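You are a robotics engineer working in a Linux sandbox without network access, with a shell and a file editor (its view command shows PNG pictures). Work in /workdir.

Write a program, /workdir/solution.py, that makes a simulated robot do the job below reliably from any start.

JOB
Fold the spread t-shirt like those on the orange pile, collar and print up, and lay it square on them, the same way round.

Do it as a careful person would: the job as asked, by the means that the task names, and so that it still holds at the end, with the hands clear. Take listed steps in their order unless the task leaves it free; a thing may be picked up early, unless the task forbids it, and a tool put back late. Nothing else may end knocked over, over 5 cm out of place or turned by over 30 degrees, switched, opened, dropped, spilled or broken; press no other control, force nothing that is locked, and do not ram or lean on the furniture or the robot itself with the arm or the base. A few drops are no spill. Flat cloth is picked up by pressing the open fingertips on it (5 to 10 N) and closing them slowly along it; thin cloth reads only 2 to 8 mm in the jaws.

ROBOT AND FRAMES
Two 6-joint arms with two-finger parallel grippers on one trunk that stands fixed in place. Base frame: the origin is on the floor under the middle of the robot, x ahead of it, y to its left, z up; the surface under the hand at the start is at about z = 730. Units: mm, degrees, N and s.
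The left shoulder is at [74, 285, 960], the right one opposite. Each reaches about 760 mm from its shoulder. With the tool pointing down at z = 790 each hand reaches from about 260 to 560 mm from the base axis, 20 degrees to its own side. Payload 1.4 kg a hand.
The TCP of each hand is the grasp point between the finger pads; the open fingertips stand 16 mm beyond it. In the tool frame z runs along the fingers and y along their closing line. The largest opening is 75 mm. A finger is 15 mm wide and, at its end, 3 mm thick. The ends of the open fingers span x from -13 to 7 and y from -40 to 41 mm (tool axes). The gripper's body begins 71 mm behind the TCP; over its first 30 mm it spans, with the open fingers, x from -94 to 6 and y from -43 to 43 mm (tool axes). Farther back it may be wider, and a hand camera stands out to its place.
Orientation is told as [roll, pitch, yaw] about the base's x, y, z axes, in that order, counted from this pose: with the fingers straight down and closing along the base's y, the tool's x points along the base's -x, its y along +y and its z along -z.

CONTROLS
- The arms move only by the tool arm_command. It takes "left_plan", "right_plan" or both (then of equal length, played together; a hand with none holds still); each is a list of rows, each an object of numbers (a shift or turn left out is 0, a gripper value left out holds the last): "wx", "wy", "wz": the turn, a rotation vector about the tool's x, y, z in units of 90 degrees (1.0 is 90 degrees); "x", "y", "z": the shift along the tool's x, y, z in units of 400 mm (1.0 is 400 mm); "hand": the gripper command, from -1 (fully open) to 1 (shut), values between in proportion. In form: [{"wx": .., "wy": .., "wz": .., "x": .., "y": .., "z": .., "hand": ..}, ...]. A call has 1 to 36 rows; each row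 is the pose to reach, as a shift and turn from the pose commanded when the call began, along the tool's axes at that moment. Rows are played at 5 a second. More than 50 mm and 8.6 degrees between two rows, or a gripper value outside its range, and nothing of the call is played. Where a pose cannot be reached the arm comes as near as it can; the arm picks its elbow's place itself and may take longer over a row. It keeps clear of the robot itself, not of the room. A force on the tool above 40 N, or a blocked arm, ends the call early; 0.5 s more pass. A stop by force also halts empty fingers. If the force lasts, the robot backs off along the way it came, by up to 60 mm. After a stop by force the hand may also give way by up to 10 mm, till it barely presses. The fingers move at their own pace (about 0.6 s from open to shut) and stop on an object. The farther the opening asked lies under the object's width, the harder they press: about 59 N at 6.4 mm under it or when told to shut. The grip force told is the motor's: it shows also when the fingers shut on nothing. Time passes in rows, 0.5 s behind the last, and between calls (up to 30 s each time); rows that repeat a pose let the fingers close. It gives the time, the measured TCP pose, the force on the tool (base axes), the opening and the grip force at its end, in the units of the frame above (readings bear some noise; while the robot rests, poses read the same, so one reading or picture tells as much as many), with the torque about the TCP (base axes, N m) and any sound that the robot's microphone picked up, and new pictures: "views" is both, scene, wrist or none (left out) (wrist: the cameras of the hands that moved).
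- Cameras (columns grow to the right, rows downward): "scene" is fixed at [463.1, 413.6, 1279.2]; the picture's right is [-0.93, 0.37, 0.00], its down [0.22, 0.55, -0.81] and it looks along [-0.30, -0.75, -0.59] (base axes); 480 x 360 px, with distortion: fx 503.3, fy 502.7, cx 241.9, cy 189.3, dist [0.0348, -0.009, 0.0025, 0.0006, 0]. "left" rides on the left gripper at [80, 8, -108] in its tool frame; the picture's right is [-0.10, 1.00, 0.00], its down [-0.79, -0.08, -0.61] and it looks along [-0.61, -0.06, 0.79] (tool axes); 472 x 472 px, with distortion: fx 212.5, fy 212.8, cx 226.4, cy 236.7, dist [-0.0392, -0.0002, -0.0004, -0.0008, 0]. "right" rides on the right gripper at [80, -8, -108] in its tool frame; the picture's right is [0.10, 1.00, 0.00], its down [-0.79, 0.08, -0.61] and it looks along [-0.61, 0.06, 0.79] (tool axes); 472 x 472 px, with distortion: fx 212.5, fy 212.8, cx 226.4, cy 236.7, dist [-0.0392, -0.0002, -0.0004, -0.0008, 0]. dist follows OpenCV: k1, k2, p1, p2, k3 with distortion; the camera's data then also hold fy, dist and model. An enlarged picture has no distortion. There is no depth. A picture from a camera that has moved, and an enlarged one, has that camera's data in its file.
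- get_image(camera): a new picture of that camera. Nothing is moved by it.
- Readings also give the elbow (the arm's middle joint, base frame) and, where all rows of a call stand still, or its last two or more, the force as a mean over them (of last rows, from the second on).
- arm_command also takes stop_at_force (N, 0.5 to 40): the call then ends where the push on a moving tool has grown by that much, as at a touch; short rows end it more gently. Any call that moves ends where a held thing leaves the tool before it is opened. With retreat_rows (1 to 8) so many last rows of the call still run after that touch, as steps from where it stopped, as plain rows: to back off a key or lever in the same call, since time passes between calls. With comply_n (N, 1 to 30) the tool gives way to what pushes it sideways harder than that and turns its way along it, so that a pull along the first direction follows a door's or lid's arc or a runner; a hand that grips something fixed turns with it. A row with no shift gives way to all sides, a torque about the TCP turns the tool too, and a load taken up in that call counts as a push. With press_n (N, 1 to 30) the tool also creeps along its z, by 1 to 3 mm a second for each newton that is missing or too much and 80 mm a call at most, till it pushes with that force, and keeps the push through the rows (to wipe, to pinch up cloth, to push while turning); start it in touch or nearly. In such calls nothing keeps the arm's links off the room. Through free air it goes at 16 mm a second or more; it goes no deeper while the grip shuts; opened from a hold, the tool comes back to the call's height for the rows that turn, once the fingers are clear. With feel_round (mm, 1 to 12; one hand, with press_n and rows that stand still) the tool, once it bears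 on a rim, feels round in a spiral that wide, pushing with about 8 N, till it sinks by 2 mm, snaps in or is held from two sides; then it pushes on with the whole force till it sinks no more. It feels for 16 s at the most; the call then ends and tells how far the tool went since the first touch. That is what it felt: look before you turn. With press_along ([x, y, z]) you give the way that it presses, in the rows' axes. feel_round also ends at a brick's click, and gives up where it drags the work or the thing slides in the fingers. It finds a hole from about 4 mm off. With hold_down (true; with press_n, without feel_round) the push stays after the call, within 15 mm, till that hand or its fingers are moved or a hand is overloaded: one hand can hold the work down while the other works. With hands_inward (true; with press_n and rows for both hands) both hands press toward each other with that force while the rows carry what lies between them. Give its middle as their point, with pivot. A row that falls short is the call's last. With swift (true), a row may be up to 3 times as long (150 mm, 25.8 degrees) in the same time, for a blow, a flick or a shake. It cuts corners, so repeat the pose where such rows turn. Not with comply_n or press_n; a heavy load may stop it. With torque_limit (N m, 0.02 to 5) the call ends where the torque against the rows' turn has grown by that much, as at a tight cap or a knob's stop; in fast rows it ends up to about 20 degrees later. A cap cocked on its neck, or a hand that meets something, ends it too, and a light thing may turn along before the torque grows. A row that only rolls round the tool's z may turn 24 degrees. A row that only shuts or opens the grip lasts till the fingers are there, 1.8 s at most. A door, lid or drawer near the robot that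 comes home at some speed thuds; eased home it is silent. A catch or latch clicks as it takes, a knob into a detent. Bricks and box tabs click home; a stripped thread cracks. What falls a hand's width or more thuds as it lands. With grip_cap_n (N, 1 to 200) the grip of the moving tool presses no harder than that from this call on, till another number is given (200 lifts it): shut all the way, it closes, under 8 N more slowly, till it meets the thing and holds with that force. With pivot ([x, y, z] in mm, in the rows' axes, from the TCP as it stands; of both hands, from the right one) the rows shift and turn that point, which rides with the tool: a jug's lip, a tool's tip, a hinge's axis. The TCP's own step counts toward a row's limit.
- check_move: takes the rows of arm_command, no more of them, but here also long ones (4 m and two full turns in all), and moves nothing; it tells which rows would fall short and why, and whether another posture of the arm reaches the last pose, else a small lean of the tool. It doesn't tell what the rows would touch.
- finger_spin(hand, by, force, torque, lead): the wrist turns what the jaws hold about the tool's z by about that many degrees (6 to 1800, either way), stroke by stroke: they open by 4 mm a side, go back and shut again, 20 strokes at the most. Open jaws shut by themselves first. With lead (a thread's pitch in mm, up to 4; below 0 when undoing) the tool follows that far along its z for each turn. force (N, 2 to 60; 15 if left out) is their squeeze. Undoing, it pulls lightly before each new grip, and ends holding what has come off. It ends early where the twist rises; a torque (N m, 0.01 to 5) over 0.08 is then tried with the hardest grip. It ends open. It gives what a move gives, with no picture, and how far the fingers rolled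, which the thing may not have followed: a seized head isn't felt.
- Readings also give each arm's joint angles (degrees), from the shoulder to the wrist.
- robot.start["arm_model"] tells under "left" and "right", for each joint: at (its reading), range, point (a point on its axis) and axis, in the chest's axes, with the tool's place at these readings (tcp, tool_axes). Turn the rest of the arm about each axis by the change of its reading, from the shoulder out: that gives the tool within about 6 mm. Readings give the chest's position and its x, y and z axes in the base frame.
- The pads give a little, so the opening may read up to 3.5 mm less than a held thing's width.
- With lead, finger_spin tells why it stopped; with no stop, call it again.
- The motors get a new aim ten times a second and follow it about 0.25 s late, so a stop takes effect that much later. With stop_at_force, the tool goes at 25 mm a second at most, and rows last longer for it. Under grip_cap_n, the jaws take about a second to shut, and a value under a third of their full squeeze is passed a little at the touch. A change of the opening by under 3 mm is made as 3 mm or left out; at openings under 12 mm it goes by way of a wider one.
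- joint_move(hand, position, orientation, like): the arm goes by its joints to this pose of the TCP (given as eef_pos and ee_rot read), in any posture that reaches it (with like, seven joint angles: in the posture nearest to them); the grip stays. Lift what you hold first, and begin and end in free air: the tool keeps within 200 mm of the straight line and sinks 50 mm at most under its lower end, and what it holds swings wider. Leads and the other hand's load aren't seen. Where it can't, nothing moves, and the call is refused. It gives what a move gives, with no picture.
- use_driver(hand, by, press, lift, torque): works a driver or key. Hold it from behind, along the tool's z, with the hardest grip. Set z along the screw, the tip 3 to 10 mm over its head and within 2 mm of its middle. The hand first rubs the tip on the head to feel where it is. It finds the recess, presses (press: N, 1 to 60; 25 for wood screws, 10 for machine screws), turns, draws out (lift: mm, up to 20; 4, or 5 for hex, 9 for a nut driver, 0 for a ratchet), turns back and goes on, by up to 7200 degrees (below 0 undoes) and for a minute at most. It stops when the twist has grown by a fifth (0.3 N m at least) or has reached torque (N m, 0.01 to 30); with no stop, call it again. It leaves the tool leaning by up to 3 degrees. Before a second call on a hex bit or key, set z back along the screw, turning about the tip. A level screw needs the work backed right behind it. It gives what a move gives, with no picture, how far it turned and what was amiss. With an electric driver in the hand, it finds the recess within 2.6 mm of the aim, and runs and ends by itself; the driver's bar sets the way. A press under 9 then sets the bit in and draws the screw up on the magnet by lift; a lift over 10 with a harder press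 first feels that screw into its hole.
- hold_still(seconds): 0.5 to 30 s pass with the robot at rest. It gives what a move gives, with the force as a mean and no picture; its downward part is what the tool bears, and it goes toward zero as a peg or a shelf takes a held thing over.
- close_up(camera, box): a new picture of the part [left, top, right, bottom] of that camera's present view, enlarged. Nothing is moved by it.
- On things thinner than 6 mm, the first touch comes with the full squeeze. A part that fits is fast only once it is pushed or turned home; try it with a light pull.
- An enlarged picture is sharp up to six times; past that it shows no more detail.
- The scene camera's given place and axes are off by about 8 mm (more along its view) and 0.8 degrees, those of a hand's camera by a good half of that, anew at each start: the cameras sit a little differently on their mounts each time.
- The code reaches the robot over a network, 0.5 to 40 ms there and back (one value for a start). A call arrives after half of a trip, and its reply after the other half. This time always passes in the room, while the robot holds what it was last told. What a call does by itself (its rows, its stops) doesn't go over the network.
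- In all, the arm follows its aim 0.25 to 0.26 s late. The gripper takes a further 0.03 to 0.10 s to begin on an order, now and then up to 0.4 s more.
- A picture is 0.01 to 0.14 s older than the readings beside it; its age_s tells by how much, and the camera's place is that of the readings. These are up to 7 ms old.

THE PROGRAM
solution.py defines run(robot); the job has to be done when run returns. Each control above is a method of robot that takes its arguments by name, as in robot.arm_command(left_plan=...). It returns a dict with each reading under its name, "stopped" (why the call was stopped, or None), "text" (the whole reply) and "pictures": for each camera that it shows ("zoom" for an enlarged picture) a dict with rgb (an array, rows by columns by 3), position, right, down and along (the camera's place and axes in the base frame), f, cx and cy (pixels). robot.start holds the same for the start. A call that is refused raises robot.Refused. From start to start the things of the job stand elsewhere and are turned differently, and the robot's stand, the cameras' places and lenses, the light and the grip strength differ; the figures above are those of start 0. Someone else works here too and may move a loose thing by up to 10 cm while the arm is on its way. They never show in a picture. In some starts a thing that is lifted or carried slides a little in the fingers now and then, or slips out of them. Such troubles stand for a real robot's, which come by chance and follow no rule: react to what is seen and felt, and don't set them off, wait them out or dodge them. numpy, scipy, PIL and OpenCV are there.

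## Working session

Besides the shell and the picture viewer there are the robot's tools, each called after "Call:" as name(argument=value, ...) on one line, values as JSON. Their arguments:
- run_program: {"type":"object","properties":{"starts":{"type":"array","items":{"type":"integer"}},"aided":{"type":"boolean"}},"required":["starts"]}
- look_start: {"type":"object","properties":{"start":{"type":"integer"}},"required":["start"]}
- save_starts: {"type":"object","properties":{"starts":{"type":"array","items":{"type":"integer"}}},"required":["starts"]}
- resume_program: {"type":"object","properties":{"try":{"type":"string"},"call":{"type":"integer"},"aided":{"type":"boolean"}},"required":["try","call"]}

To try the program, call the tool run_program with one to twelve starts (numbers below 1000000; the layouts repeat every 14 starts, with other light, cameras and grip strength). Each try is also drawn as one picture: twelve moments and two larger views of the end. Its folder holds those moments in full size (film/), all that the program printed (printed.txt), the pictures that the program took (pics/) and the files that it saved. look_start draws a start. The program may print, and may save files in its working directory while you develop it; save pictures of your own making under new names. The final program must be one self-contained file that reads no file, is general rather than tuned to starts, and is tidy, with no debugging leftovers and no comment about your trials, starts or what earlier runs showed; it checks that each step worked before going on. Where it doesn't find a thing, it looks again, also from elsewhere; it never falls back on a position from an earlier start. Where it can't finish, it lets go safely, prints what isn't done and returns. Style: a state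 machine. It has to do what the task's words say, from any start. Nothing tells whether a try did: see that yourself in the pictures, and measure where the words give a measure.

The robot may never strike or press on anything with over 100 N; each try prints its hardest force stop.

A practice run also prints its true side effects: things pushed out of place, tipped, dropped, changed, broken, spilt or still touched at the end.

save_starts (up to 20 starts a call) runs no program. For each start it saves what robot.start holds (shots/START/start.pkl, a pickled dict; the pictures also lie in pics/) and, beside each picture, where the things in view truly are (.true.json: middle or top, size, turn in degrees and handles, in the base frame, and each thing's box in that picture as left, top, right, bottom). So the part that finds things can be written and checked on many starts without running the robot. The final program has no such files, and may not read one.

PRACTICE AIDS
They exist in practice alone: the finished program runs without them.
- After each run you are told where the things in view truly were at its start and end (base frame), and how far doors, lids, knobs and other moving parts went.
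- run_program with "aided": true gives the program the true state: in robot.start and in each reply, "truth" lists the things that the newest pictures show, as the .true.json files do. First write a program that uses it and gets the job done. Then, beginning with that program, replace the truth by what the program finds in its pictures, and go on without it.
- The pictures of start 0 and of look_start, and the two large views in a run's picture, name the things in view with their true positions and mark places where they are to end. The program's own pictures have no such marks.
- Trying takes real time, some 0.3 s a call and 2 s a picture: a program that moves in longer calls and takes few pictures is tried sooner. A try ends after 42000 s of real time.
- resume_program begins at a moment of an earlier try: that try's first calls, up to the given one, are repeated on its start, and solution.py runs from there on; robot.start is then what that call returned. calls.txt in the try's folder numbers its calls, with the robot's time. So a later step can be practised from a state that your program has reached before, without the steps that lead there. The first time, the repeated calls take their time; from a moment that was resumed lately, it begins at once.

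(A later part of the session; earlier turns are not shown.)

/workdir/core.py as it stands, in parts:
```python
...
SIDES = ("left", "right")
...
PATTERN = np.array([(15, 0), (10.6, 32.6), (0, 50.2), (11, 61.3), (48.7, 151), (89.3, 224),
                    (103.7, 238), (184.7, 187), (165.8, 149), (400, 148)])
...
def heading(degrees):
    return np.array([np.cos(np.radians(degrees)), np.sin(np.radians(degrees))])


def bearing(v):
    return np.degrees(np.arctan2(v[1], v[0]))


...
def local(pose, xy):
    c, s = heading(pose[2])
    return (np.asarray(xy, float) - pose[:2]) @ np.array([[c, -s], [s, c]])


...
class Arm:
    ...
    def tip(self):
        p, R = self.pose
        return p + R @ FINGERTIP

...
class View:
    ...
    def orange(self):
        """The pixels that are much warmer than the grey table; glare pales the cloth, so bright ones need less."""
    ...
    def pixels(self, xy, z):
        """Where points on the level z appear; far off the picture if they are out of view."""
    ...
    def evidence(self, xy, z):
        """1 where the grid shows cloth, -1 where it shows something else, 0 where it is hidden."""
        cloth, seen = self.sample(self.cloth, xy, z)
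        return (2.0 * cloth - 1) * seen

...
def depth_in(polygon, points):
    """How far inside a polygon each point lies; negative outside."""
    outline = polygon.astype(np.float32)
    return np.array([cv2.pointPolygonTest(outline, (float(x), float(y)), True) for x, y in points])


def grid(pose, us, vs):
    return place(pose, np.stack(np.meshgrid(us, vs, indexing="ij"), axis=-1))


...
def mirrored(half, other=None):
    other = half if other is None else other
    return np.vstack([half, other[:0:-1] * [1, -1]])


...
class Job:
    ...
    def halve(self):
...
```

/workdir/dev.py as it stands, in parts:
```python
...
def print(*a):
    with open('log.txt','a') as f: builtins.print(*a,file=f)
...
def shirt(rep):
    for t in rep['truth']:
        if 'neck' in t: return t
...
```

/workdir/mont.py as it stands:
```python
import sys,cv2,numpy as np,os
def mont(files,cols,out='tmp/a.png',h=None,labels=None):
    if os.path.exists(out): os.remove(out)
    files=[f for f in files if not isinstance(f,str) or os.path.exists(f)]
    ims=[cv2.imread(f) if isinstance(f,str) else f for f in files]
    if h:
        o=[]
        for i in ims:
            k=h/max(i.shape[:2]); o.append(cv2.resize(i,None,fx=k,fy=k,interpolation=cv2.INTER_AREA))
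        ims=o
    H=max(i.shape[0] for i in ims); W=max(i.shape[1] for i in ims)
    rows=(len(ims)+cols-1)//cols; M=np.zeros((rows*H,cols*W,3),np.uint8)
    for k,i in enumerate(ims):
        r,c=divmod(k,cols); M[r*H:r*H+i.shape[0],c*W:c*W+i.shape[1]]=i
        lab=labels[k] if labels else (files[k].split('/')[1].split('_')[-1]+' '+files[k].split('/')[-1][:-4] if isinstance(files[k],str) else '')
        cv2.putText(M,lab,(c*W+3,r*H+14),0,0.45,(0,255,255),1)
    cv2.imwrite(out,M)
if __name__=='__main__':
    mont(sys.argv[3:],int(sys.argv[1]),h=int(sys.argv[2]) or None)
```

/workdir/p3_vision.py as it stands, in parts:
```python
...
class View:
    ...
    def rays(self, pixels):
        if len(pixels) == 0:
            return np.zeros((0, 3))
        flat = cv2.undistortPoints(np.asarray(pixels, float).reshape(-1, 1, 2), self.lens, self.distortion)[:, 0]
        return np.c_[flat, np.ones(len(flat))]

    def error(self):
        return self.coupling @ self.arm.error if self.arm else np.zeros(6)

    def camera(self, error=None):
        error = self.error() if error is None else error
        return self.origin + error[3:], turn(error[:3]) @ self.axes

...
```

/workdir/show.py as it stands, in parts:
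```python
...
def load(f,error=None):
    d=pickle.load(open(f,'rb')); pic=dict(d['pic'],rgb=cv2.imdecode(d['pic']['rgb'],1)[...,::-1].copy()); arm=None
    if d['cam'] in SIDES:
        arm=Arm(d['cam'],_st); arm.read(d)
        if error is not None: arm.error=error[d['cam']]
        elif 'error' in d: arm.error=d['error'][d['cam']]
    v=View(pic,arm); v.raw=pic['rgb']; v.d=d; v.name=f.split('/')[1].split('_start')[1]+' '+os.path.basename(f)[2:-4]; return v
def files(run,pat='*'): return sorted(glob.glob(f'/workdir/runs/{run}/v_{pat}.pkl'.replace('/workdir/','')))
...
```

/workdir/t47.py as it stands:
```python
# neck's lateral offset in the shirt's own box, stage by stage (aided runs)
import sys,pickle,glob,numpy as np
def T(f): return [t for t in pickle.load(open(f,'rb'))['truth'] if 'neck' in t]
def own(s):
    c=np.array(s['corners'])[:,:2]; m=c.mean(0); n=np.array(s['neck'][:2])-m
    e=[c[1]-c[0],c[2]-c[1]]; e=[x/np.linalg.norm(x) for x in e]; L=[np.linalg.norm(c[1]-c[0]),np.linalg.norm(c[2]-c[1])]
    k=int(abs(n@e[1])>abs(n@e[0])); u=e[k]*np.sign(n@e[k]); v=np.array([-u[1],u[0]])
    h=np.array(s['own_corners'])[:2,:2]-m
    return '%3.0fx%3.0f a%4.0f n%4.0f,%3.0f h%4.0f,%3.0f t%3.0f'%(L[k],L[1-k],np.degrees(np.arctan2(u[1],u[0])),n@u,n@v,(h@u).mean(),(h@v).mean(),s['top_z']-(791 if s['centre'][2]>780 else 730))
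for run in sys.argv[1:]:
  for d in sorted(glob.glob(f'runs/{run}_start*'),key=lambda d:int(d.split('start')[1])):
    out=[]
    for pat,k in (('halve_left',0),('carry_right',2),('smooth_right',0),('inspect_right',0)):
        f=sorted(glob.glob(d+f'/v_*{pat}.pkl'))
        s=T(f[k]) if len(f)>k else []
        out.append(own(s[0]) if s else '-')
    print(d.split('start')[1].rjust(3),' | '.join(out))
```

View /workdir/tmp/a.png

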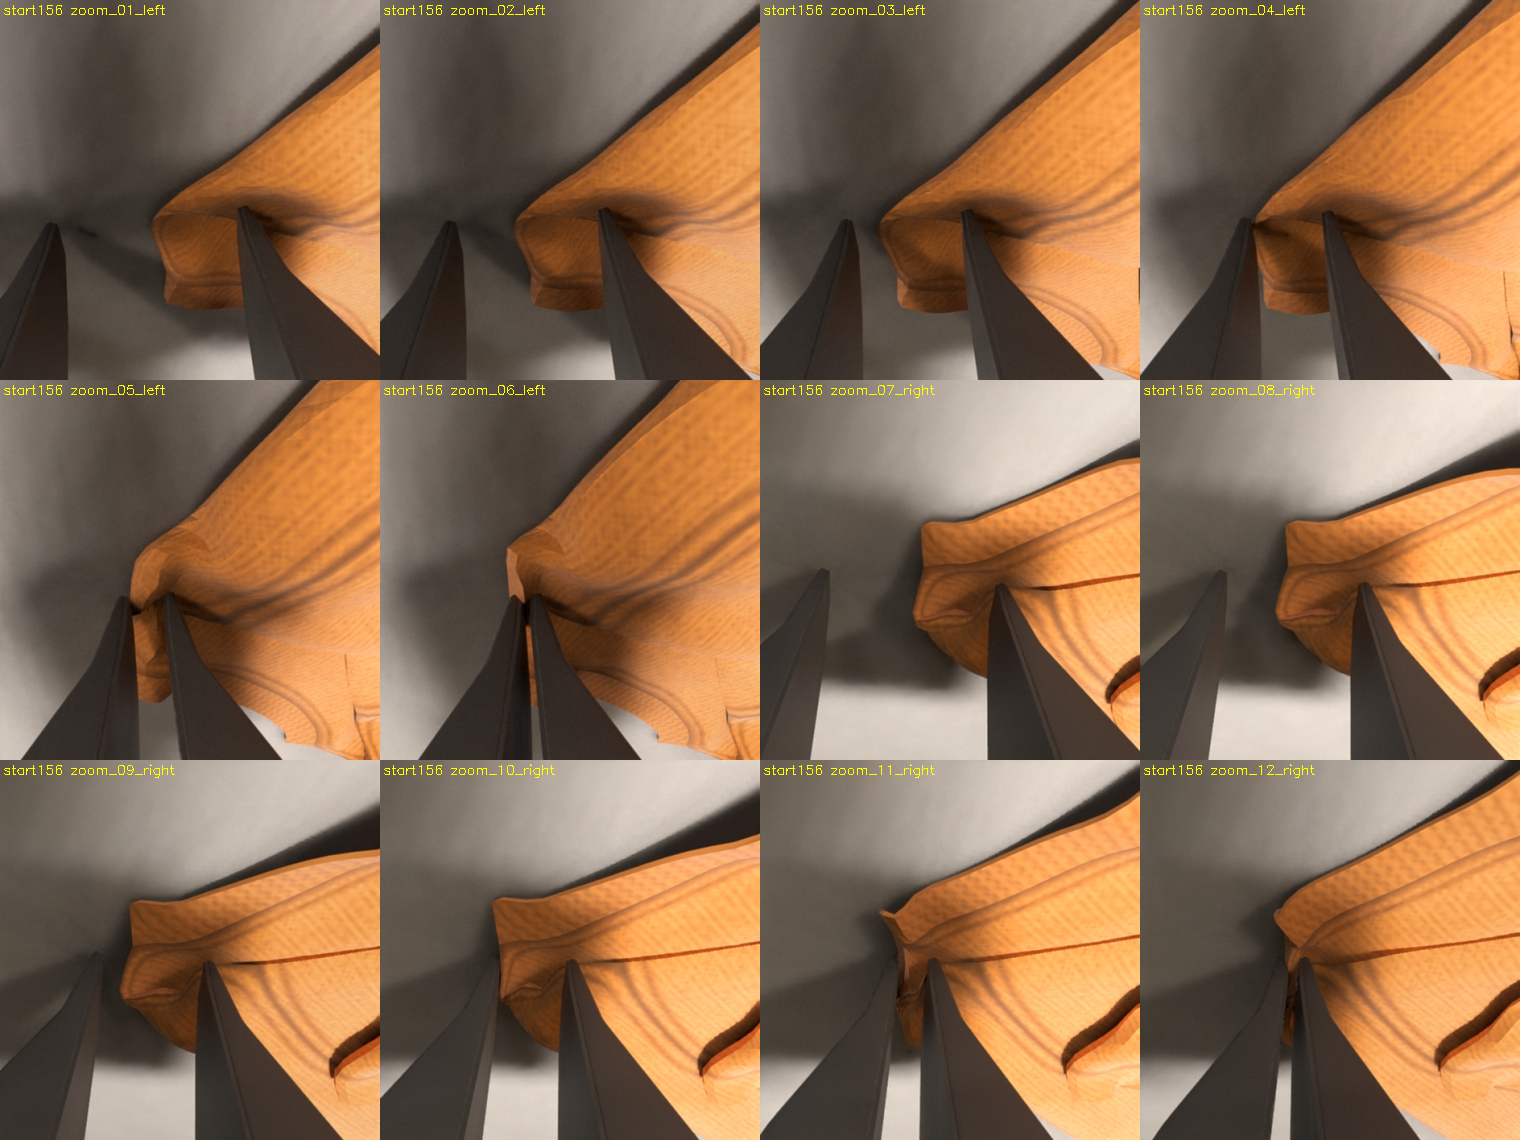

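```bash
cd /workdir; sed -n 120,266p p3_vision.py; cat > t51.py <<'EOF'
# fingertips in the picture against the calibration's prediction
from show import *
def tips(raws):
    g=cv2.GaussianBlur(np.max([r.max(2) for r in raws],0).astype(np.float32),(0,0),0.7); out=[]
    for x0,x1 in ((140,215),(245,320)):
        P=g[185:260,x0:x1]; lo,hi=np.percentile(P[-15:],15),np.median(P[:15]); m=(P<(lo+hi)/2).astype(np.uint8)
        n,lab=cv2.connectedComponents(m); k=np.bincount(lab[-1][lab[-1]>0]).argmax(); ys,xs=np.nonzero(lab==k); s=ys<ys.min()+4
        out.append((xs[s].mean()+x0,ys.min()+185))
    return np.array(out,float)
R={s:[] for s in SIDES}
for run in sys.argv[1:]:
  for d in sorted(glob.glob(f'runs/{run}_start*')):
    d=d[5:]
    for side in SIDES:
        vs=[load(f) for f in files(d,f'*survey_{side}')[:3]]; v=load(files(d,f'*shift_{side}')[0])
        t=tips([x.raw for x in vs]); p,Rr=v.arm.pose; res=[]
        for err in (v.error(),v.coupling[:,:6]@v.arm.error[:6]):
            o,ax=v.camera(err); rays=v.rays(t)@ax.T@Rr; o=Rr.T@(o-p); res.append((o+rays*((16-o[2])/rays[:,2:]))[:,:2].ravel())
        R[side].append(np.r_[t.ravel(),res[0],res[1]])
for s in SIDES:
    A=np.array(R[s]); print(s,len(A),'\n mean',A.mean(0),'\n sd',A.std(0))
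EOF
python t51.py 024 038 050
```

```text
    def keep_edges(self, polygon, z):
        """Forget the outline points that lie outside a polygon."""
        self.edge = self.edge[depth_in(polygon, self.ground(self.edge, z)) > 0]

    def border(self, point, outward, z):
        """How far beyond a point the cloth ends in this direction, or None if that is not in sight."""
        steps = np.arange(-45, 45, 0.5)
        seen = self.evidence(grid(np.r_[point, bearing(outward)], steps, np.array([-6.0, 0.0, 6.0])), z).mean(1)
        ends = [i for i in range(10, len(steps) - 16) if seen[i - 10:i].min() > 0 and seen[i + 3:i + 16].max() < 0
                and seen[i] <= 0]
        return min(steps[ends], key=abs) if ends else None

    def ink(self, centre, z, radius=80.0):
        """The middle of the print that lies near a point, or None."""
        xy = grid(np.r_[centre, 0], *[np.arange(-radius, radius, 1.5)] * 2)
        found = (self.sample(self.printed, xy, z)[0] > 0) & (np.linalg.norm(xy - centre, axis=2) < radius)
        return xy[found].mean(0) if found.sum() > 60 else None


def depth_in(polygon, points):
    """How far inside a polygon each point lies; negative outside."""
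    outline = polygon.astype(np.float32)
    return np.array([cv2.pointPolygonTest(outline, (float(x), float(y)), True) for x, y in points])


def grid(pose, us, vs):
    return place(pose, np.stack(np.meshgrid(us, vs, indexing="ij"), axis=-1))


def nearest_on(polygon, points):
    """For each point: the nearest side, the place along it, that side's normal and the distance."""
    sides = np.roll(polygon, -1, 0) - polygon
    share = np.clip(((points[:, None] - polygon) * sides).sum(2) / ((sides ** 2).sum(1) + 1e-9), 0, 1)
    away = points[:, None] - polygon - share[..., None] * sides
    side = (away ** 2).sum(2).argmin(1)
    every = np.arange(len(points))
    away = away[every, side]
    distance = np.linalg.norm(away, axis=1)
    return side, share[every, side][:, None], away / (distance[:, None] + 1e-9), distance


def fit(shape, guess, spread, views, learn=False, rough=12.0):
    """Fit shape(parameters) -> (polygon, z) to the outlines in the views.

    Each camera may be a little off; with learn, the arms' calibration is fitted too.  Returns
    the parameters, the calibration and each view's share of outline points that agree.
    """
    n = len(guess)
    arms = sorted({view.arm for view in views if view.arm and learn}, key=lambda arm: arm.side)
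    column = {arm: n + 6 * len(views) + 12 * k for k, arm in enumerate(arms)}
    prior = np.concatenate([guess, np.zeros(6 * len(views) + 12 * len(arms))])
    weight = np.concatenate([spread] + [view.spread for view in views] + [ARM_SPREAD] * len(arms)) ** -2.0
    x = prior.copy()
    for arm in arms:
        x[column[arm]:column[arm] + 12] = arm.error
    for scale in np.r_[np.geomspace(rough, 1.0, 9), 1.0, 1.0]:
        polygon, z = shape(x[:n])
        moved = [shape(x[:n] + 0.01 * step) for step in np.eye(n)]
        normal_matrix, slope, agree = np.diag(weight), weight * (x - prior), []
        for k, view in enumerate(views):
            own = slice(n + 6 * k, n + 6 * k + 6)
            shared = slice(column[view.arm], column[view.arm] + 12) if view.arm in column else None
            error = x[own] + (view.coupling @ x[shared] if shared else view.error())
            points = view.ground(view.edge, z, error)
            side, share, normal, distance = nearest_on(polygon, points)
            origin = view.camera(error)[0]
            ray = np.c_[points - origin[:2], np.full(len(points), z - origin[2])]
            lean = (ray[:, :2] * normal).sum(1) / ray[:, 2]
            plane = np.c_[normal, -lean]
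            per_pixel = np.linalg.norm(ray, axis=1) * np.linalg.norm(plane, axis=1) / view.lens[0, 0]
            J = np.zeros((len(points), len(x)))
            J[:, own] = np.c_[np.radians(np.cross(ray, plane)), plane]
            if shared:
                J[:, shared] = J[:, own] @ view.coupling
            for i, (other, other_z) in enumerate(moved):
                change = (other - polygon) / 0.01
                change = change[side] * (1 - share) + change[(side + 1) % len(polygon)] * share
                J[:, i] = lean * (other_z - z) / 0.01 - (change * normal).sum(1)
            near = distance < 25 + 4 * scale
            noise = np.hypot(per_pixel, 0.8)
            w = near / (1 + (distance / noise / scale) ** 2) / (noise * max(1.5, scale)) ** 2
            normal_matrix += J.T @ (J * w[:, None])
            slope += J.T @ (w * distance)
            agree.append(np.sum(distance < 2.5 * noise) / max(near.sum(), 15))
        x -= np.linalg.solve(normal_matrix, slope)
    return x[:n], {arm: x[column[arm]:column[arm] + 12] for arm in arms}, np.array(agree)


def likeness(views, polygon, z, reach=np.inf):
    """How well an outline parts cloth from table in a band along it, within reach of the cameras: 1 at best."""
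    low, high = polygon.min(0) - 40, polygon.max(0) + 40
    xy = grid(np.zeros(3), np.arange(low[0], high[0], 7.0), np.arange(low[1], high[1], 7.0))
    depth = depth_in(polygon, xy.reshape(-1, 2)).reshape(xy.shape[:2])
    wanted = np.sign(depth) * ((np.abs(depth) > 10) & (np.abs(depth) < 40))
    votes = np.array([wanted * view.evidence(xy, z) * (np.linalg.norm(xy - view.origin[:2], axis=2) < reach)
                      for view in views])
    return float(np.mean([(side * votes).sum() / max(np.abs(side * votes).sum(), 1) for side in (wanted > 0, wanted < 0)]))


def mirrored(half, other=None):
    other = half if other is None else other
    return np.vstack([half, other[:0:-1] * [1, -1]])


def folded_half(top, bottom):
    """Half the pattern with its side folded in along a line from v = top (u = 0) to v = bottom (hem)."""
    u = np.interp(top + (bottom - top) * 0.06, PATTERN[2:7, 1], PATTERN[2:7, 0])
    return np.vstack([PATTERN[:4], [(u, top + (bottom - top) * u / LENGTH), (LENGTH, bottom)]])


def spread_shape(p):
    return place(p, mirrored(PATTERN)), CLOTH


def flipped_shape(p):
    """The shirt with the side at negative v folded in."""
    return place(p, mirrored(PATTERN, folded_half(p[3], p[4]))), CLOTH + 1


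def strip_shape(p):
    return place(p, mirrored(folded_half(p[5], p[6]), folded_half(p[3], p[4]))), CLOTH + 4


def folded_shape(p):
    """A shirt folded in two: its pose, then its length, its width and the height of its outline."""
    half = np.vstack([folded_half(p[4] / 2, p[4] / 2)[:-1], (p[3], p[4] / 2)])
    return place(p, mirrored(half)), p[5]


def search(views, outline, z, angles, cell=8.0):
    """The pose at which an outline best covers the cloth in the views, and how well (1 at best)."""
    xs, ys = np.arange(0, 950, cell), np.arange(-850, 850, cell)
    seen = sum(view.evidence(grid(np.zeros(3), xs, ys), z) for view in views)
    seen = np.clip(seen, -1, 1).astype(np.float32)
    centre, size, best = outline.mean(0), int(340 / cell), (-np.inf, None)
    for angle in angles:
        corners = place(np.array([0, 0, angle]), outline - centre) / cell + size
        inside = cv2.fillPoly(np.zeros((2 * size + 1,) * 2, np.uint8), [np.round(corners[:, ::-1]).astype(np.int32)], 1)
        ring = cv2.dilate(inside, np.ones((9, 9), np.uint8)) - inside
        kernel = inside.astype(np.float32) - ring
        score = cv2.filter2D(seen, -1, kernel / np.abs(kernel).sum(), borderType=cv2.BORDER_CONSTANT)
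        i, j = np.unravel_index(score.argmax(), score.shape)
        if score[i, j] > best[0]:
            best = score[i, j], np.r_[place(np.array([xs[i], ys[j], angle]), -centre), angle]
    return best[1], best[0]

left 36 
 mean [168.  217.8 283.8 208.2   5.6 -39.8   5.4  39.4   5.2 -39.8   5.   39.2] 
 sd [4.3 4.8 4.8 5.1 2.7 2.  2.8 1.5 3.9 3.  3.9 3.2]
right 36 
 mean [167.9 208.7 283.3 218.4   5.1 -39.3   5.3  40.3   4.1 -40.1   4.2  39.3] 
 sd [4.8 4.7 3.8 4.3 2.  1.6 1.8 1.6 3.8 3.4 3.6 2.7]
```

```bash
cd /workdir; cat > t52.py <<'EOF'
# the corner as it lies under the pressed fingers (shirt's axes, origin = inner fingertip)
from show import *
side=sys.argv[1]; ims=[];lab=[]
for run in sys.argv[2:]:
  for d in sorted(glob.glob(f'runs/{run}_start*'),key=lambda d:int(d.split('start')[1])):
    job=pickle.loads(pickle.load(open(sorted(glob.glob(d+'/state_*halve.pkl'))[0],'rb'))[2]); d=d[5:]
    vs=[v for v in map(load,files(d,f'*halve_{side}')[:9]) if 44<v.arm.opening<52]
    for v in vs[:2]:
        p,R=v.arm.pose; tip=v.arm.tip; ang=job.shirt[2]; inner=min((tip+s*R[:,1]*24 for s in(1,-1)),key=lambda q:-q[:2]@heading(ang))
        xy=grid(np.r_[inner[:2],ang],np.arange(-60,30,.5),np.arange(-55,55,.5)); px=v.pixels(xy,tip[2]+4)
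        im=cv2.remap(v.raw,px[...,0],px[...,1],cv2.INTER_LINEAR)[...,::-1].copy()
        for k in range(-60,30,10): cv2.line(im,(104,2*(k+60)),(116,2*(k+60)),(255,255,0))
        for k in range(-50,55,10): cv2.line(im,(2*(k+55),114),(2*(k+55),126),(255,255,0))
        ims.append(im); lab.append(d.split('start')[1])
mont(ims,7,labels=lab)
EOF
python t52.py right 038 050; cp tmp/a.png tmp/a1.png; python t52.py left 038 050; cp tmp/a.png tmp/a2.png; python t47.py 050
```

```text
148 376x161 a -90 n 194,  6 h-177, -8 t 35 | 165x172 a  89 n  88,  4 h  87, 17 t 44 | 194x170 a  -1 n  69,-11 h  91,  5 t 41 | 193x170 a  -2 n  68, -9 h  91,  6 t 34
149 373x170 a -95 n 191,  4 h-183, -9 t 30 | 168x169 a  94 n  75, -5 h  83,  3 t 50 | 175x172 a   3 n  64, -7 h  88,  3 t 46 | 176x173 a   2 n  62, -4 h  89,  3 t 39
150 362x149 a -93 n 196, -9 h-175,  6 t 22 | 170x158 a  85 n  87,  2 h  81, -7 t 45 | 185x152 a  -2 n  64,  4 h  87, -1 t 41 | 182x152 a  -3 n  64,  3 h  85,  0 t 38
151 377x160 a -93 n 191, 12 h-179, -6 t 42 | 169x171 a  88 n  85, -5 h  80,  9 t 45 | 191x164 a  -6 n  74, -7 h  86, 10 t 42 | 193x165 a  -7 n  71, -1 h  87, 10 t 35
152 368x164 a -89 n 194,  0 h-181, -3 t 28 | 166x169 a  94 n  51, -1 h  82,  0 t 56 | 173x171 a  -1 n  70, -2 h  89,  5 t 45 | 175x172 a  -1 n  68,  1 h  89,  5 t 38
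153 372x151 a -90 n 192,  0 h-181, -4 t 29 | 176x173 a  90 n  86,  8 h  84,  3 t 43 | 192x163 a  -4 n  65, 12 h  88,  4 t 41 | 193x166 a  -4 n  67, 11 h  89,  5 t 33
154 377x162 a -88 n 193,  6 h-183, -9 t 29 | 176x171 a  94 n  68,-11 h  87,  8 t 48 | 192x169 a  -3 n  57, -5 h  94,  6 t 46 | 191x170 a  -4 n  57, -5 h  94,  6 t 39
155 373x162 a -88 n 192,  5 h-182, -3 t 24 | 171x180 a  97 n  76, -2 h  88,  0 t 42 | 189x170 a  -3 n  63,  1 h  91,  3 t 42 | 187x171 a  -3 n  62,  0 h  91,  4 t 36
156 377x137 a -90 n 192, 12 h-185, -9 t 25 | - | - | -
157 369x158 a -87 n 192, -3 h-181, -5 t 27 | 162x166 a 100 n  87,  7 h  83,  8 t 50 | 188x171 a  -2 n  77,  3 h  90,  4 t 45 | 186x173 a  -4 n  76,  4 h  89,  5 t 39
158 365x160 a -87 n 192, -1 h-183, -6 t 27 | 162x179 a 105 n  96,  6 h  81,  1 t 41 | 172x175 a   2 n  83,  7 h  87,  2 t 39 | 174x175 a   3 n  80, 10 h  88,  1 t 32
159 367x170 a -88 n 195, -3 h-175, -2 t 24 | 162x179 a  93 n  83,  5 h  84, 10 t 46 | 188x168 a   0 n  64, -5 h  89,  6 t 43 | 190x169 a  -0 n  64, -8 h  90,  5 t 33
```

View /workdir/tmp/a1.png

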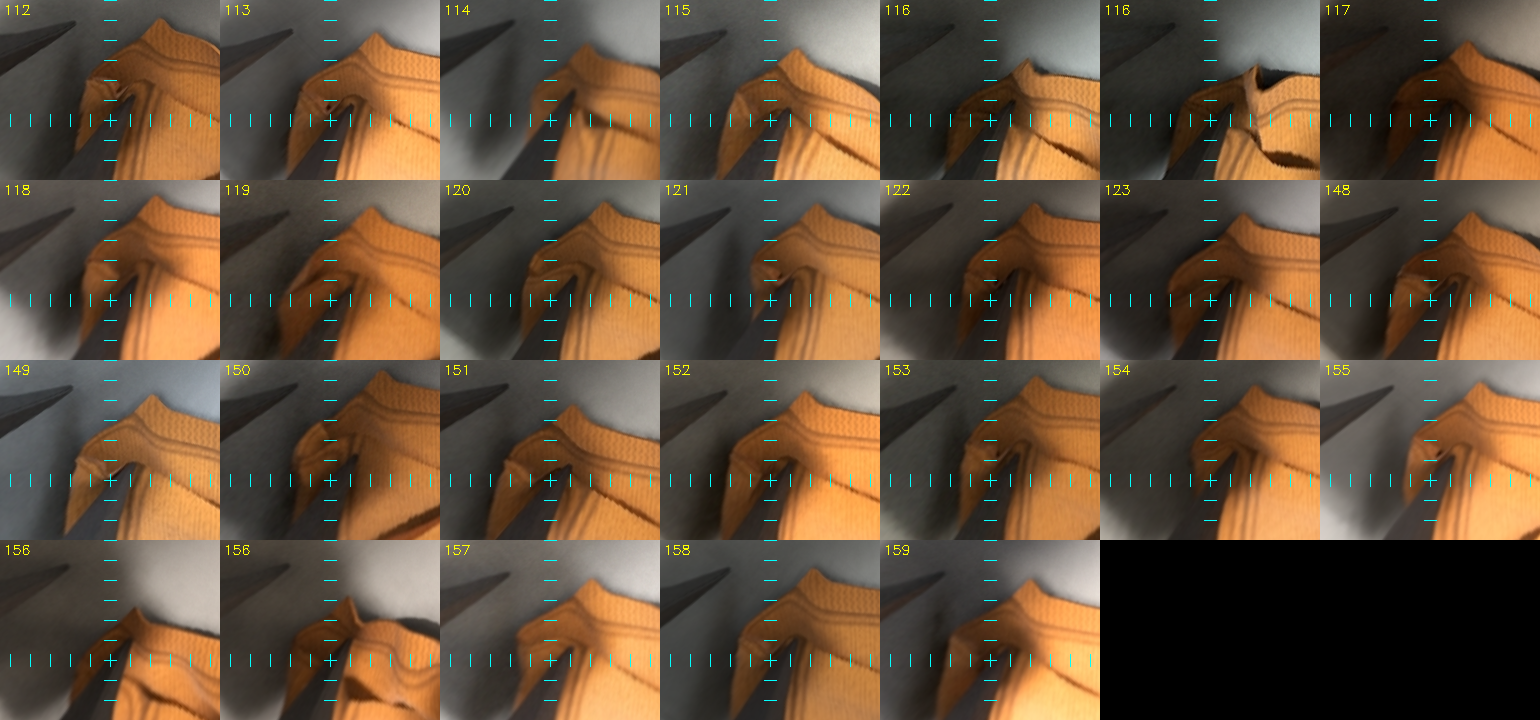

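View /workdir/tmp/a2.png

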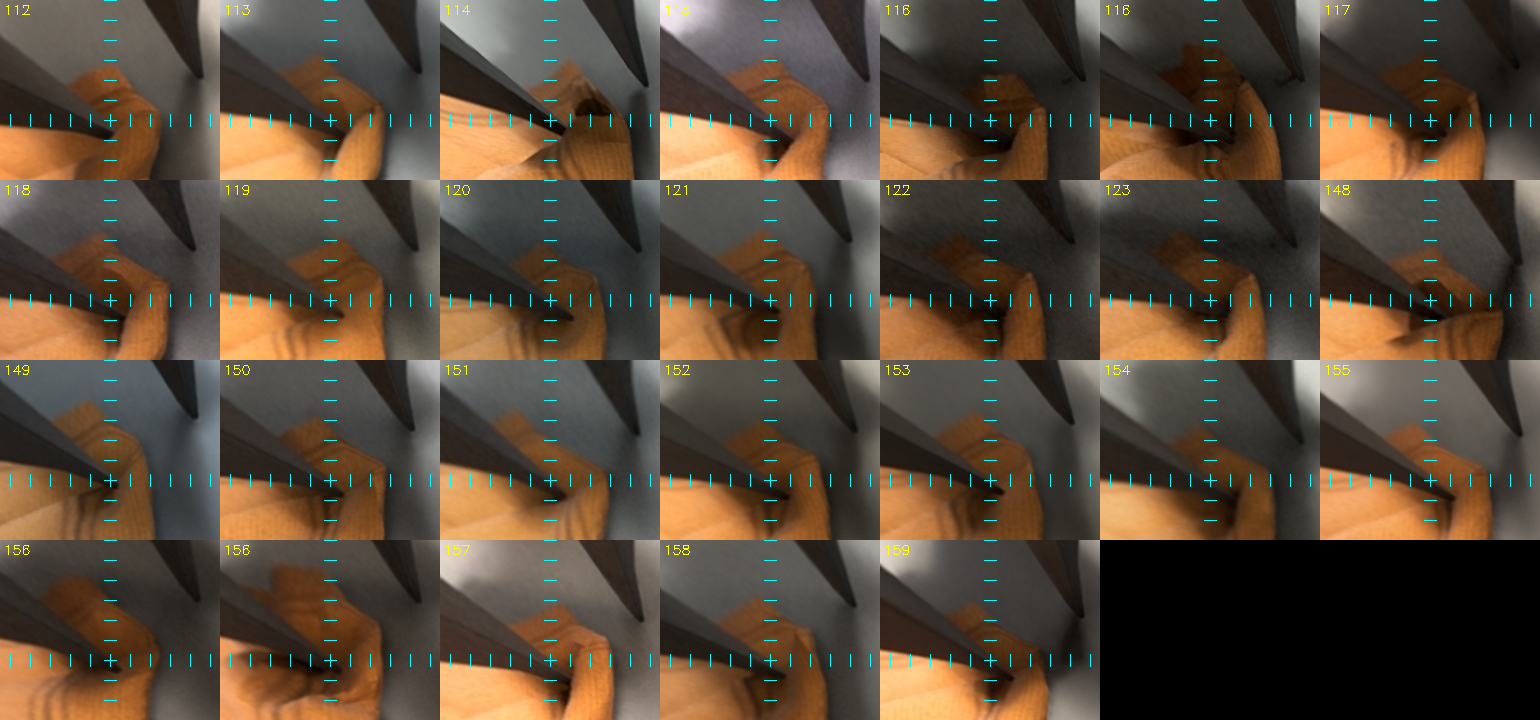

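```bash
cd /workdir; python - <<'EOF'
from show import *
import json
for s in (0,1,2):
    t=[t for t in json.load(open(sorted(glob.glob(f'shots/{s}/pics/*left.true.json')+glob.glob(f'shots/{s}/*left.true.json'))[0])) if 'neck' in t][0]
    h=np.array(t['own_corners'])[:2,:2]; n=np.array(t['neck'][:2]); a=bearing(h.mean(0)-n); pose=np.r_[h.mean(0)-400*heading(a),a]
    print(local(pose,np.array(t['corners'])[:,:2]).round().tolist(),'neck',local(pose,n).round(),'mid',local(pose,t['centre'][:2]).round(),'own',local(pose,np.array(t['own_corners'])[:,:2]).round().tolist())
P=mirrored(PATTERN); xy=grid(np.zeros(3),np.arange(0,400,1.),np.arange(-240,240,1.)).reshape(-1,2); xy=xy[depth_in(P,xy)>0]
for q in (1,2,3,5): print(q,np.percentile(xy,[q,100-q],axis=0).T.round().tolist())
print(xy.mean(0))
EOF
```

```text
Traceback (most recent call last):
  File "<stdin>", line 4, in <module>
IndexError: list index out of range
```

```bash
cd /workdir; python - <<'EOF'
from show import *
for s in (148,149,150):
    t=[t for t in pickle.load(open(files(f'050_start{s}','*survey_left')[0],'rb'))['truth'] if 'neck' in t][0]
    h=np.array(t['own_corners'])[:2,:2]; n=np.array(t['neck'][:2]); a=bearing(h.mean(0)-n); pose=np.r_[h.mean(0)-400*heading(a),a]
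    print(local(pose,np.array(t['corners'])[:,:2]).round().tolist(),'neck',local(pose,n).round(),'mid',local(pose,t['centre'][:2]).round(),'own',local(pose,np.array(t['own_corners'])[:,:2]).round().tolist())
P=mirrored(PATTERN); xy=grid(np.zeros(3),np.arange(0,400,1.),np.arange(-240,240,1.)).reshape(-1,2); xy=xy[depth_in(P,xy)>0]
for q in (1,2,3,5): print(q,np.percentile(xy,[q,100-q],axis=0).T.round().tolist())
print(xy.mean(0))
EOF
```

```text
[[400.0, -151.0], [400.0, 151.0], [94.0, 229.0], [94.0, -230.0]] neck [14.  0.] mid [195.  -0.] own [[400.0, -151.0], [400.0, 151.0], [94.0, 229.0], [94.0, -230.0]]
[[400.0, -151.0], [400.0, 151.0], [94.0, 230.0], [94.0, -231.0]] neck [15. -0.] mid [195.  -0.] own [[400.0, -151.0], [400.0, 151.0], [94.0, 230.0], [94.0, -231.0]]
[[94.0, -230.0], [400.0, -150.0], [400.0, 150.0], [93.0, 230.0]] neck [14.  0.] mid [195.   0.] own [[400.0, -150.0], [400.0, 150.0], [93.0, 230.0], [94.0, -230.0]]
1 [[19.0, 395.0], [-206.0, 206.0]]
2 [[26.0, 391.0], [-192.0, 192.0]]
3 [[32.0, 387.0], [-181.0, 181.0]]
5 [[42.0, 378.0], [-159.0, 159.0]]
[199.   0.]
```

```bash
cd /workdir; python - <<'EOF'
from show import *
ims=[];lab=[]
for s in range(148,160):
    f=sorted(glob.glob(f'runs/049_start{s}/pics/*_left.png'))[-1]; ims.append(cv2.imread(f)[40:290,120:420]); lab.append(str(s))
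mont(ims,4,labels=lab,out='tmp/a1.png')
ims=[];lab=[]
for s in (148,149,152,154,158):
    fs=[f for f in files(f'050_start{s}','*halve_*') if 'scene' not in f][-4:]+files(f'050_start{s}','*carry_right')[2:3]
    for f in fs: v=load(f); ims.append(v.raw[:320,50:420,::-1]); lab.append(v.name)
mont(ims,5,h=300,labels=lab,out='tmp/a2.png')
EOF
```

```text
(no output)
```

View /workdir/tmp/a1.png

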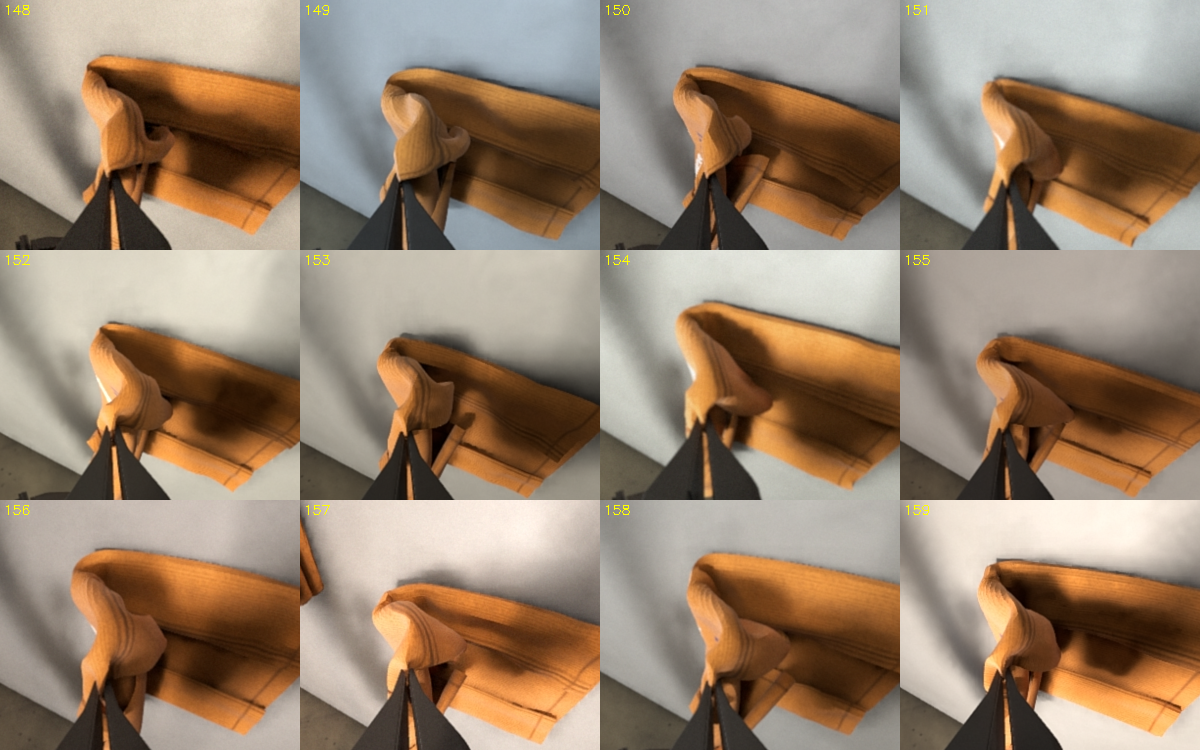

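View /workdir/tmp/a2.png

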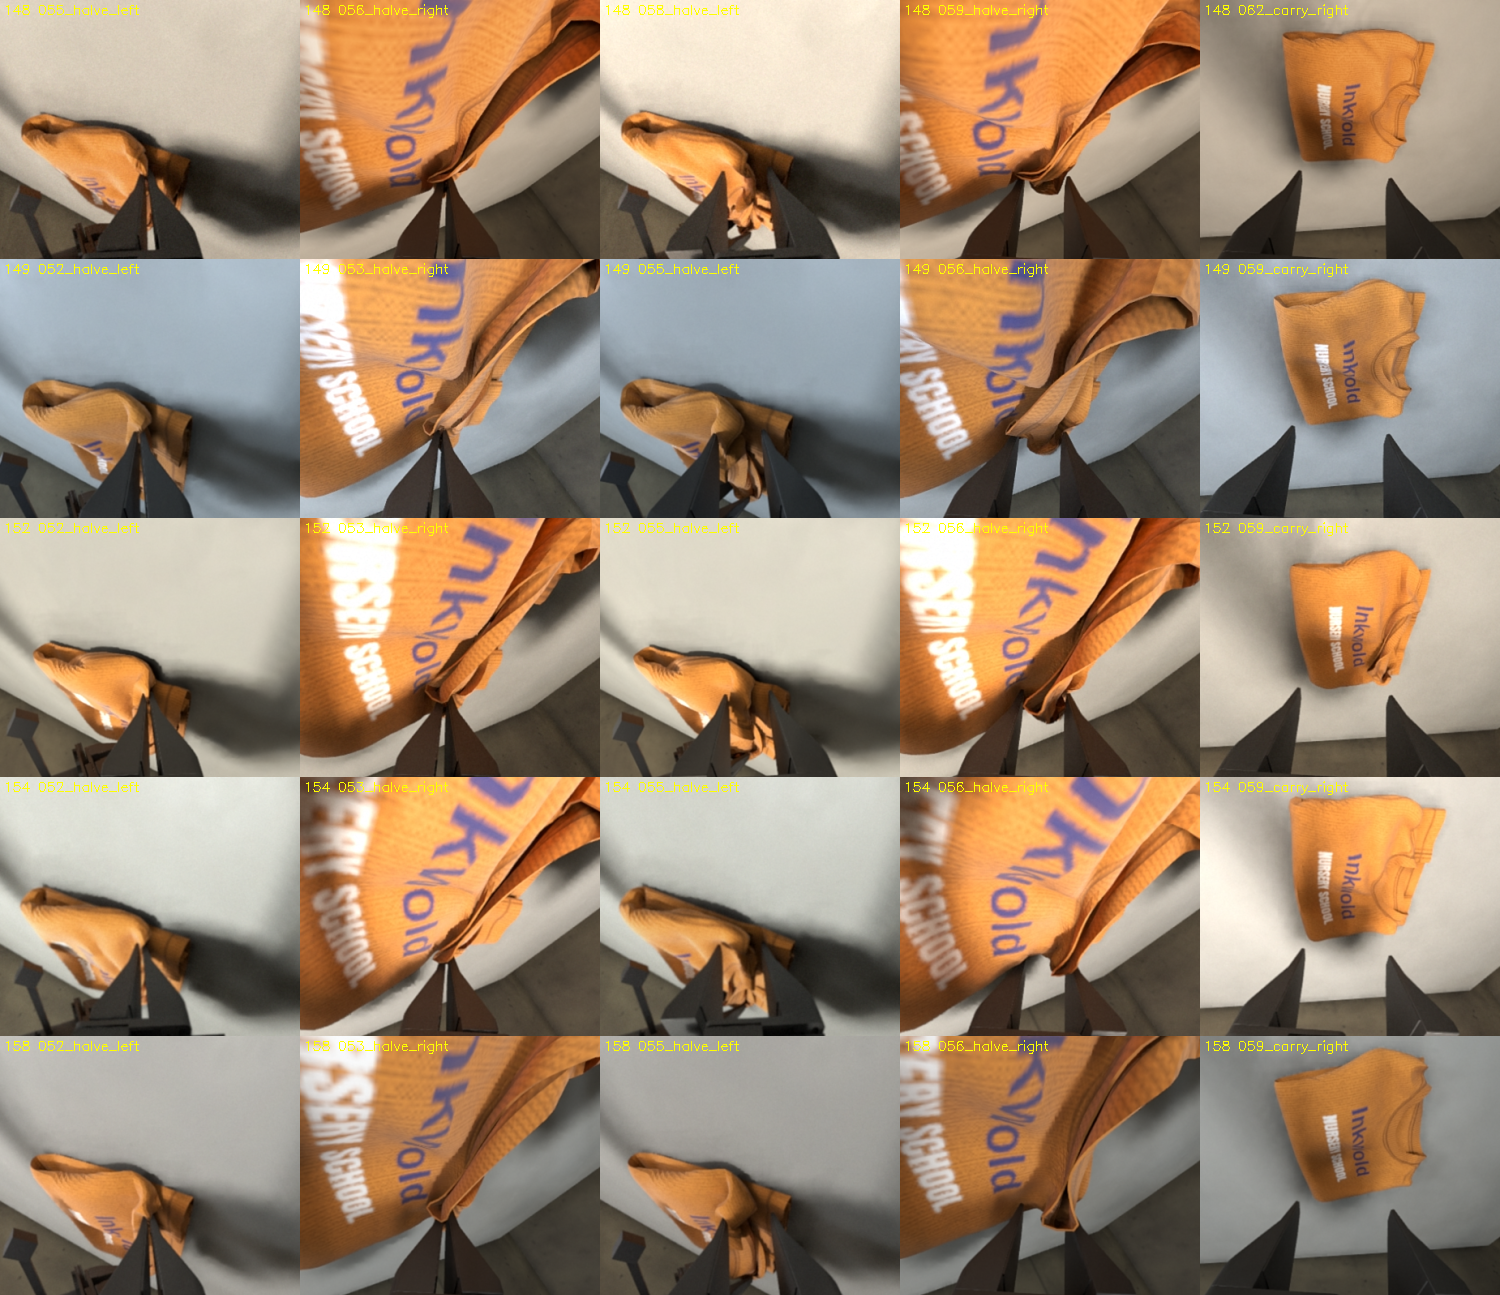

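```bash
cd /workdir
python - <<'EOF'
from show import *
for s in (149,158):
    for f in files(f'050_start{s}','*')[-11:]:
        T=pickle.load(open(f,'rb'))['truth']; print(s,f.split('/')[-1],[t['centre'] for t in T if 'size' in t][:1])
EOF
awk '/== lay/{c++} c==1' runs/050_start158/log.txt | cut -c1-130 | head -24
cat > t53.py <<'EOF'
# collar tip beyond the inner finger in the pressed pictures
from show import *
for side in SIDES:
 out=[]
 for run in sys.argv[1:]:
  for d in sorted(glob.glob(f'runs/{run}_start*'),key=lambda d:int(d.split('start')[1])):
    job=pickle.loads(pickle.load(open(sorted(glob.glob(d+'/state_*halve.pkl'))[0],'rb'))[2]); d=d[5:]
    for v in [v for v in map(load,files(d,f'*halve_{side}')[:9]) if 44<v.arm.opening<52][:2]:
        p,R=v.arm.pose; tip=v.arm.tip; ang=job.shirt[2]; inner=min((tip+s*R[:,1]*24 for s in(1,-1)),key=lambda q:-q[:2]@heading(ang))
        v.hidden[:298]=0; v.cloth=v.orange()
        us=np.arange(-70,0,1.); e=v.evidence(grid(np.r_[inner[:2],ang],us,np.arange(-35,35,1.)),tip[2]+4)>0
        out.append('%s:%d'%(d.split('start')[1],-us[np.argmax(e.sum(1)>=3)]))
 print(side,' '.join(out))
EOF
python t53.py 024 038 050
```

```text
149 v_061_carry_right.pkl [[312.0, -471.0, 781.0]]
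149 v_062_carry_right.pkl [[312.0, -468.0, 740.0]]
149 v_063_carry_right.pkl [[312.0, -468.0, 740.0]]
149 v_064_lay_right.pkl [[312.0, -471.0, 781.0]]
149 v_065_lay_right.pkl [[312.0, -471.0, 781.0]]
149 v_066_lay_scene.pkl [[312.0, -471.0, 781.0]]
149 v_067_smooth_right.pkl [[312.0, -471.0, 781.0]]
149 v_068_smooth_right.pkl [[312.0, -471.0, 781.0]]
149 v_069_inspect_right.pkl [[308.0, -473.0, 781.0]]
149 v_070_inspect_right.pkl [[308.0, -473.0, 781.0]]
149 v_071_inspect_scene.pkl [[308.0, -473.0, 781.0]]
158 v_061_carry_right.pkl []
158 v_062_carry_right.pkl []
158 v_063_carry_right.pkl []
158 v_064_lay_right.pkl [[312.0, -471.0, 781.0]]
158 v_065_lay_right.pkl [[312.0, -471.0, 781.0]]
158 v_066_lay_scene.pkl [[312.0, -471.0, 781.0]]
158 v_067_smooth_right.pkl [[312.0, -471.0, 781.0]]
158 v_068_smooth_right.pkl [[312.0, -471.0, 781.0]]
158 v_069_inspect_right.pkl [[303.0, -474.0, 781.0]]
158 v_070_inspect_right.pkl [[303.0, -474.0, 781.0]]
158 v_071_inspect_scene.pkl [[303.0, -474.0, 781.0]]
== lay after call 140
  > pile in place 1.0
  #142 t164.4 r1128 r tip[219,-479,803] err[-1,7,-4] told[0,-2,-1] F[0,0,2] op 3.5/56 
      T mid [ 298 -471  803] top 836 neck [ 387 -464  797] hem [ 393 -436  388 -502] slv [ 340 -443  276 -463]
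  #145 t165.4 r1146 r tip[224,-484,807] err[3,2,-1] told[-4,2,-4] F[1,2,3] op 39.3/0 
      T mid [ 298 -472  802] top 830 neck [ 387 -464  797] hem [ 393 -435  389 -502] slv [ 340 -443  276 -463]
  #146 t167.6 r1162 r tip[186,-488,927] err[0,-3,-2] told[1,1,9] F[1,1,-2] op 39.5/0 
== smooth after call 146
  #147 t171.1 r1164 r tip[306,-471,994] err[0,1,-2] told[0,-2,0] F[-4,1,-3] op 75.0/0 
  #149 t173.5 r1166 r tip[320,-510,926] err[1,-3,-1] told[2,-2,-5] F[-1,1,1] op 75.0/0 
  > laid [-10.8   7.7   2.9  -5.1  11.2  30.3] 36.2 1.0
  #151 t176.0 r1169 r tip[261,-485,849] err[-4,4,-2] told[5,-5,3] F[2,-3,-1] op 14.7/0 
  #152 t176.9 r1170 r tip[260,-486,819] err[-5,3,-2] told[2,-1,-6] F[0,-1,1] op 14.7/0 
  #153 t177.7 r1181 r tip[262,-487,806] err[-3,2,-2] told[-1,0,-6] F[0,0,2] op 14.7/0 
  #154 t178.6 r1199 r tip[263,-487,797] err[-3,2,1] told[-6,6,-13] F[1,-1,8] op 14.7/0 
  #155 t180.3 r1251 r tip[263,-513,801] err[-3,5,1] told[-5,3,-13] F[-1,3,9] op 74.9/0 
      T mid [ 297 -470  802] top 832 neck [ 386 -463  797] hem [ 393 -435  388 -501] slv [ 340 -442  275 -460]
  #156 t181.3 r1273 r tip[273,-522,856] err[6,-4,1] told[-4,2,5] F[0,2,-1] op 75.0/0 
      T mid [ 297 -470  802] top 829 neck [ 386 -463  797] hem [ 393 -435  388 -501] slv [ 340 -442  275 -461]
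  #157 t182.4 r1279 r tip[262,-470,848] err[-2,-1,-3] told[2,2,0] F[-3,2,0] op 14.8/0 
  #158 t183.4 r1282 r tip[262,-465,819] err[-3,3,-2] told[0,-1,-7] F[0,0,1] op 14.8/0 
  #159 t184.1 r1298 r tip[263,-467,807] err[-1,2,-1] told[-2,1,-8] F[0,1,2] op 14.8/0 
  #160 t185.0 r1320 r tip[264,-467,797] err[-1,1,1] told[-6,4,-13] F[1,0,6] op 14.8/0 
  #161 t186.8 r1365 r tip[262,-445,799] err[-1,-6,-1] told[-7,10,-11] F[2,-2,10] op 74.8/0 
left 30:34 87:19 88:36 89:29 90:31 91:32 92:29 93:30 94:27 95:42 96:25 97:29 112:27 113:31 114:28 115:30 116:23 116:37 117:31 118:32 119:30 120:26 121:34 122:32 123:33 148:25 149:38 150:30 151:32 152:28 153:32 154:25 155:27 156:41 156:46 157:26 158:30 159:27
right 30:41 87:38 88:49 89:36 90:51 91:47 92:52 93:39 94:53 95:49 96:38 97:51 112:50 113:43 114:37 115:35 116:29 116:26 117:39 118:52 119:46 120:48 121:47 122:47 123:43 148:43 149:42 150:54 151:37 152:44 153:51 154:47 155:48 156:25 156:30 157:40 158:45 159:39
```

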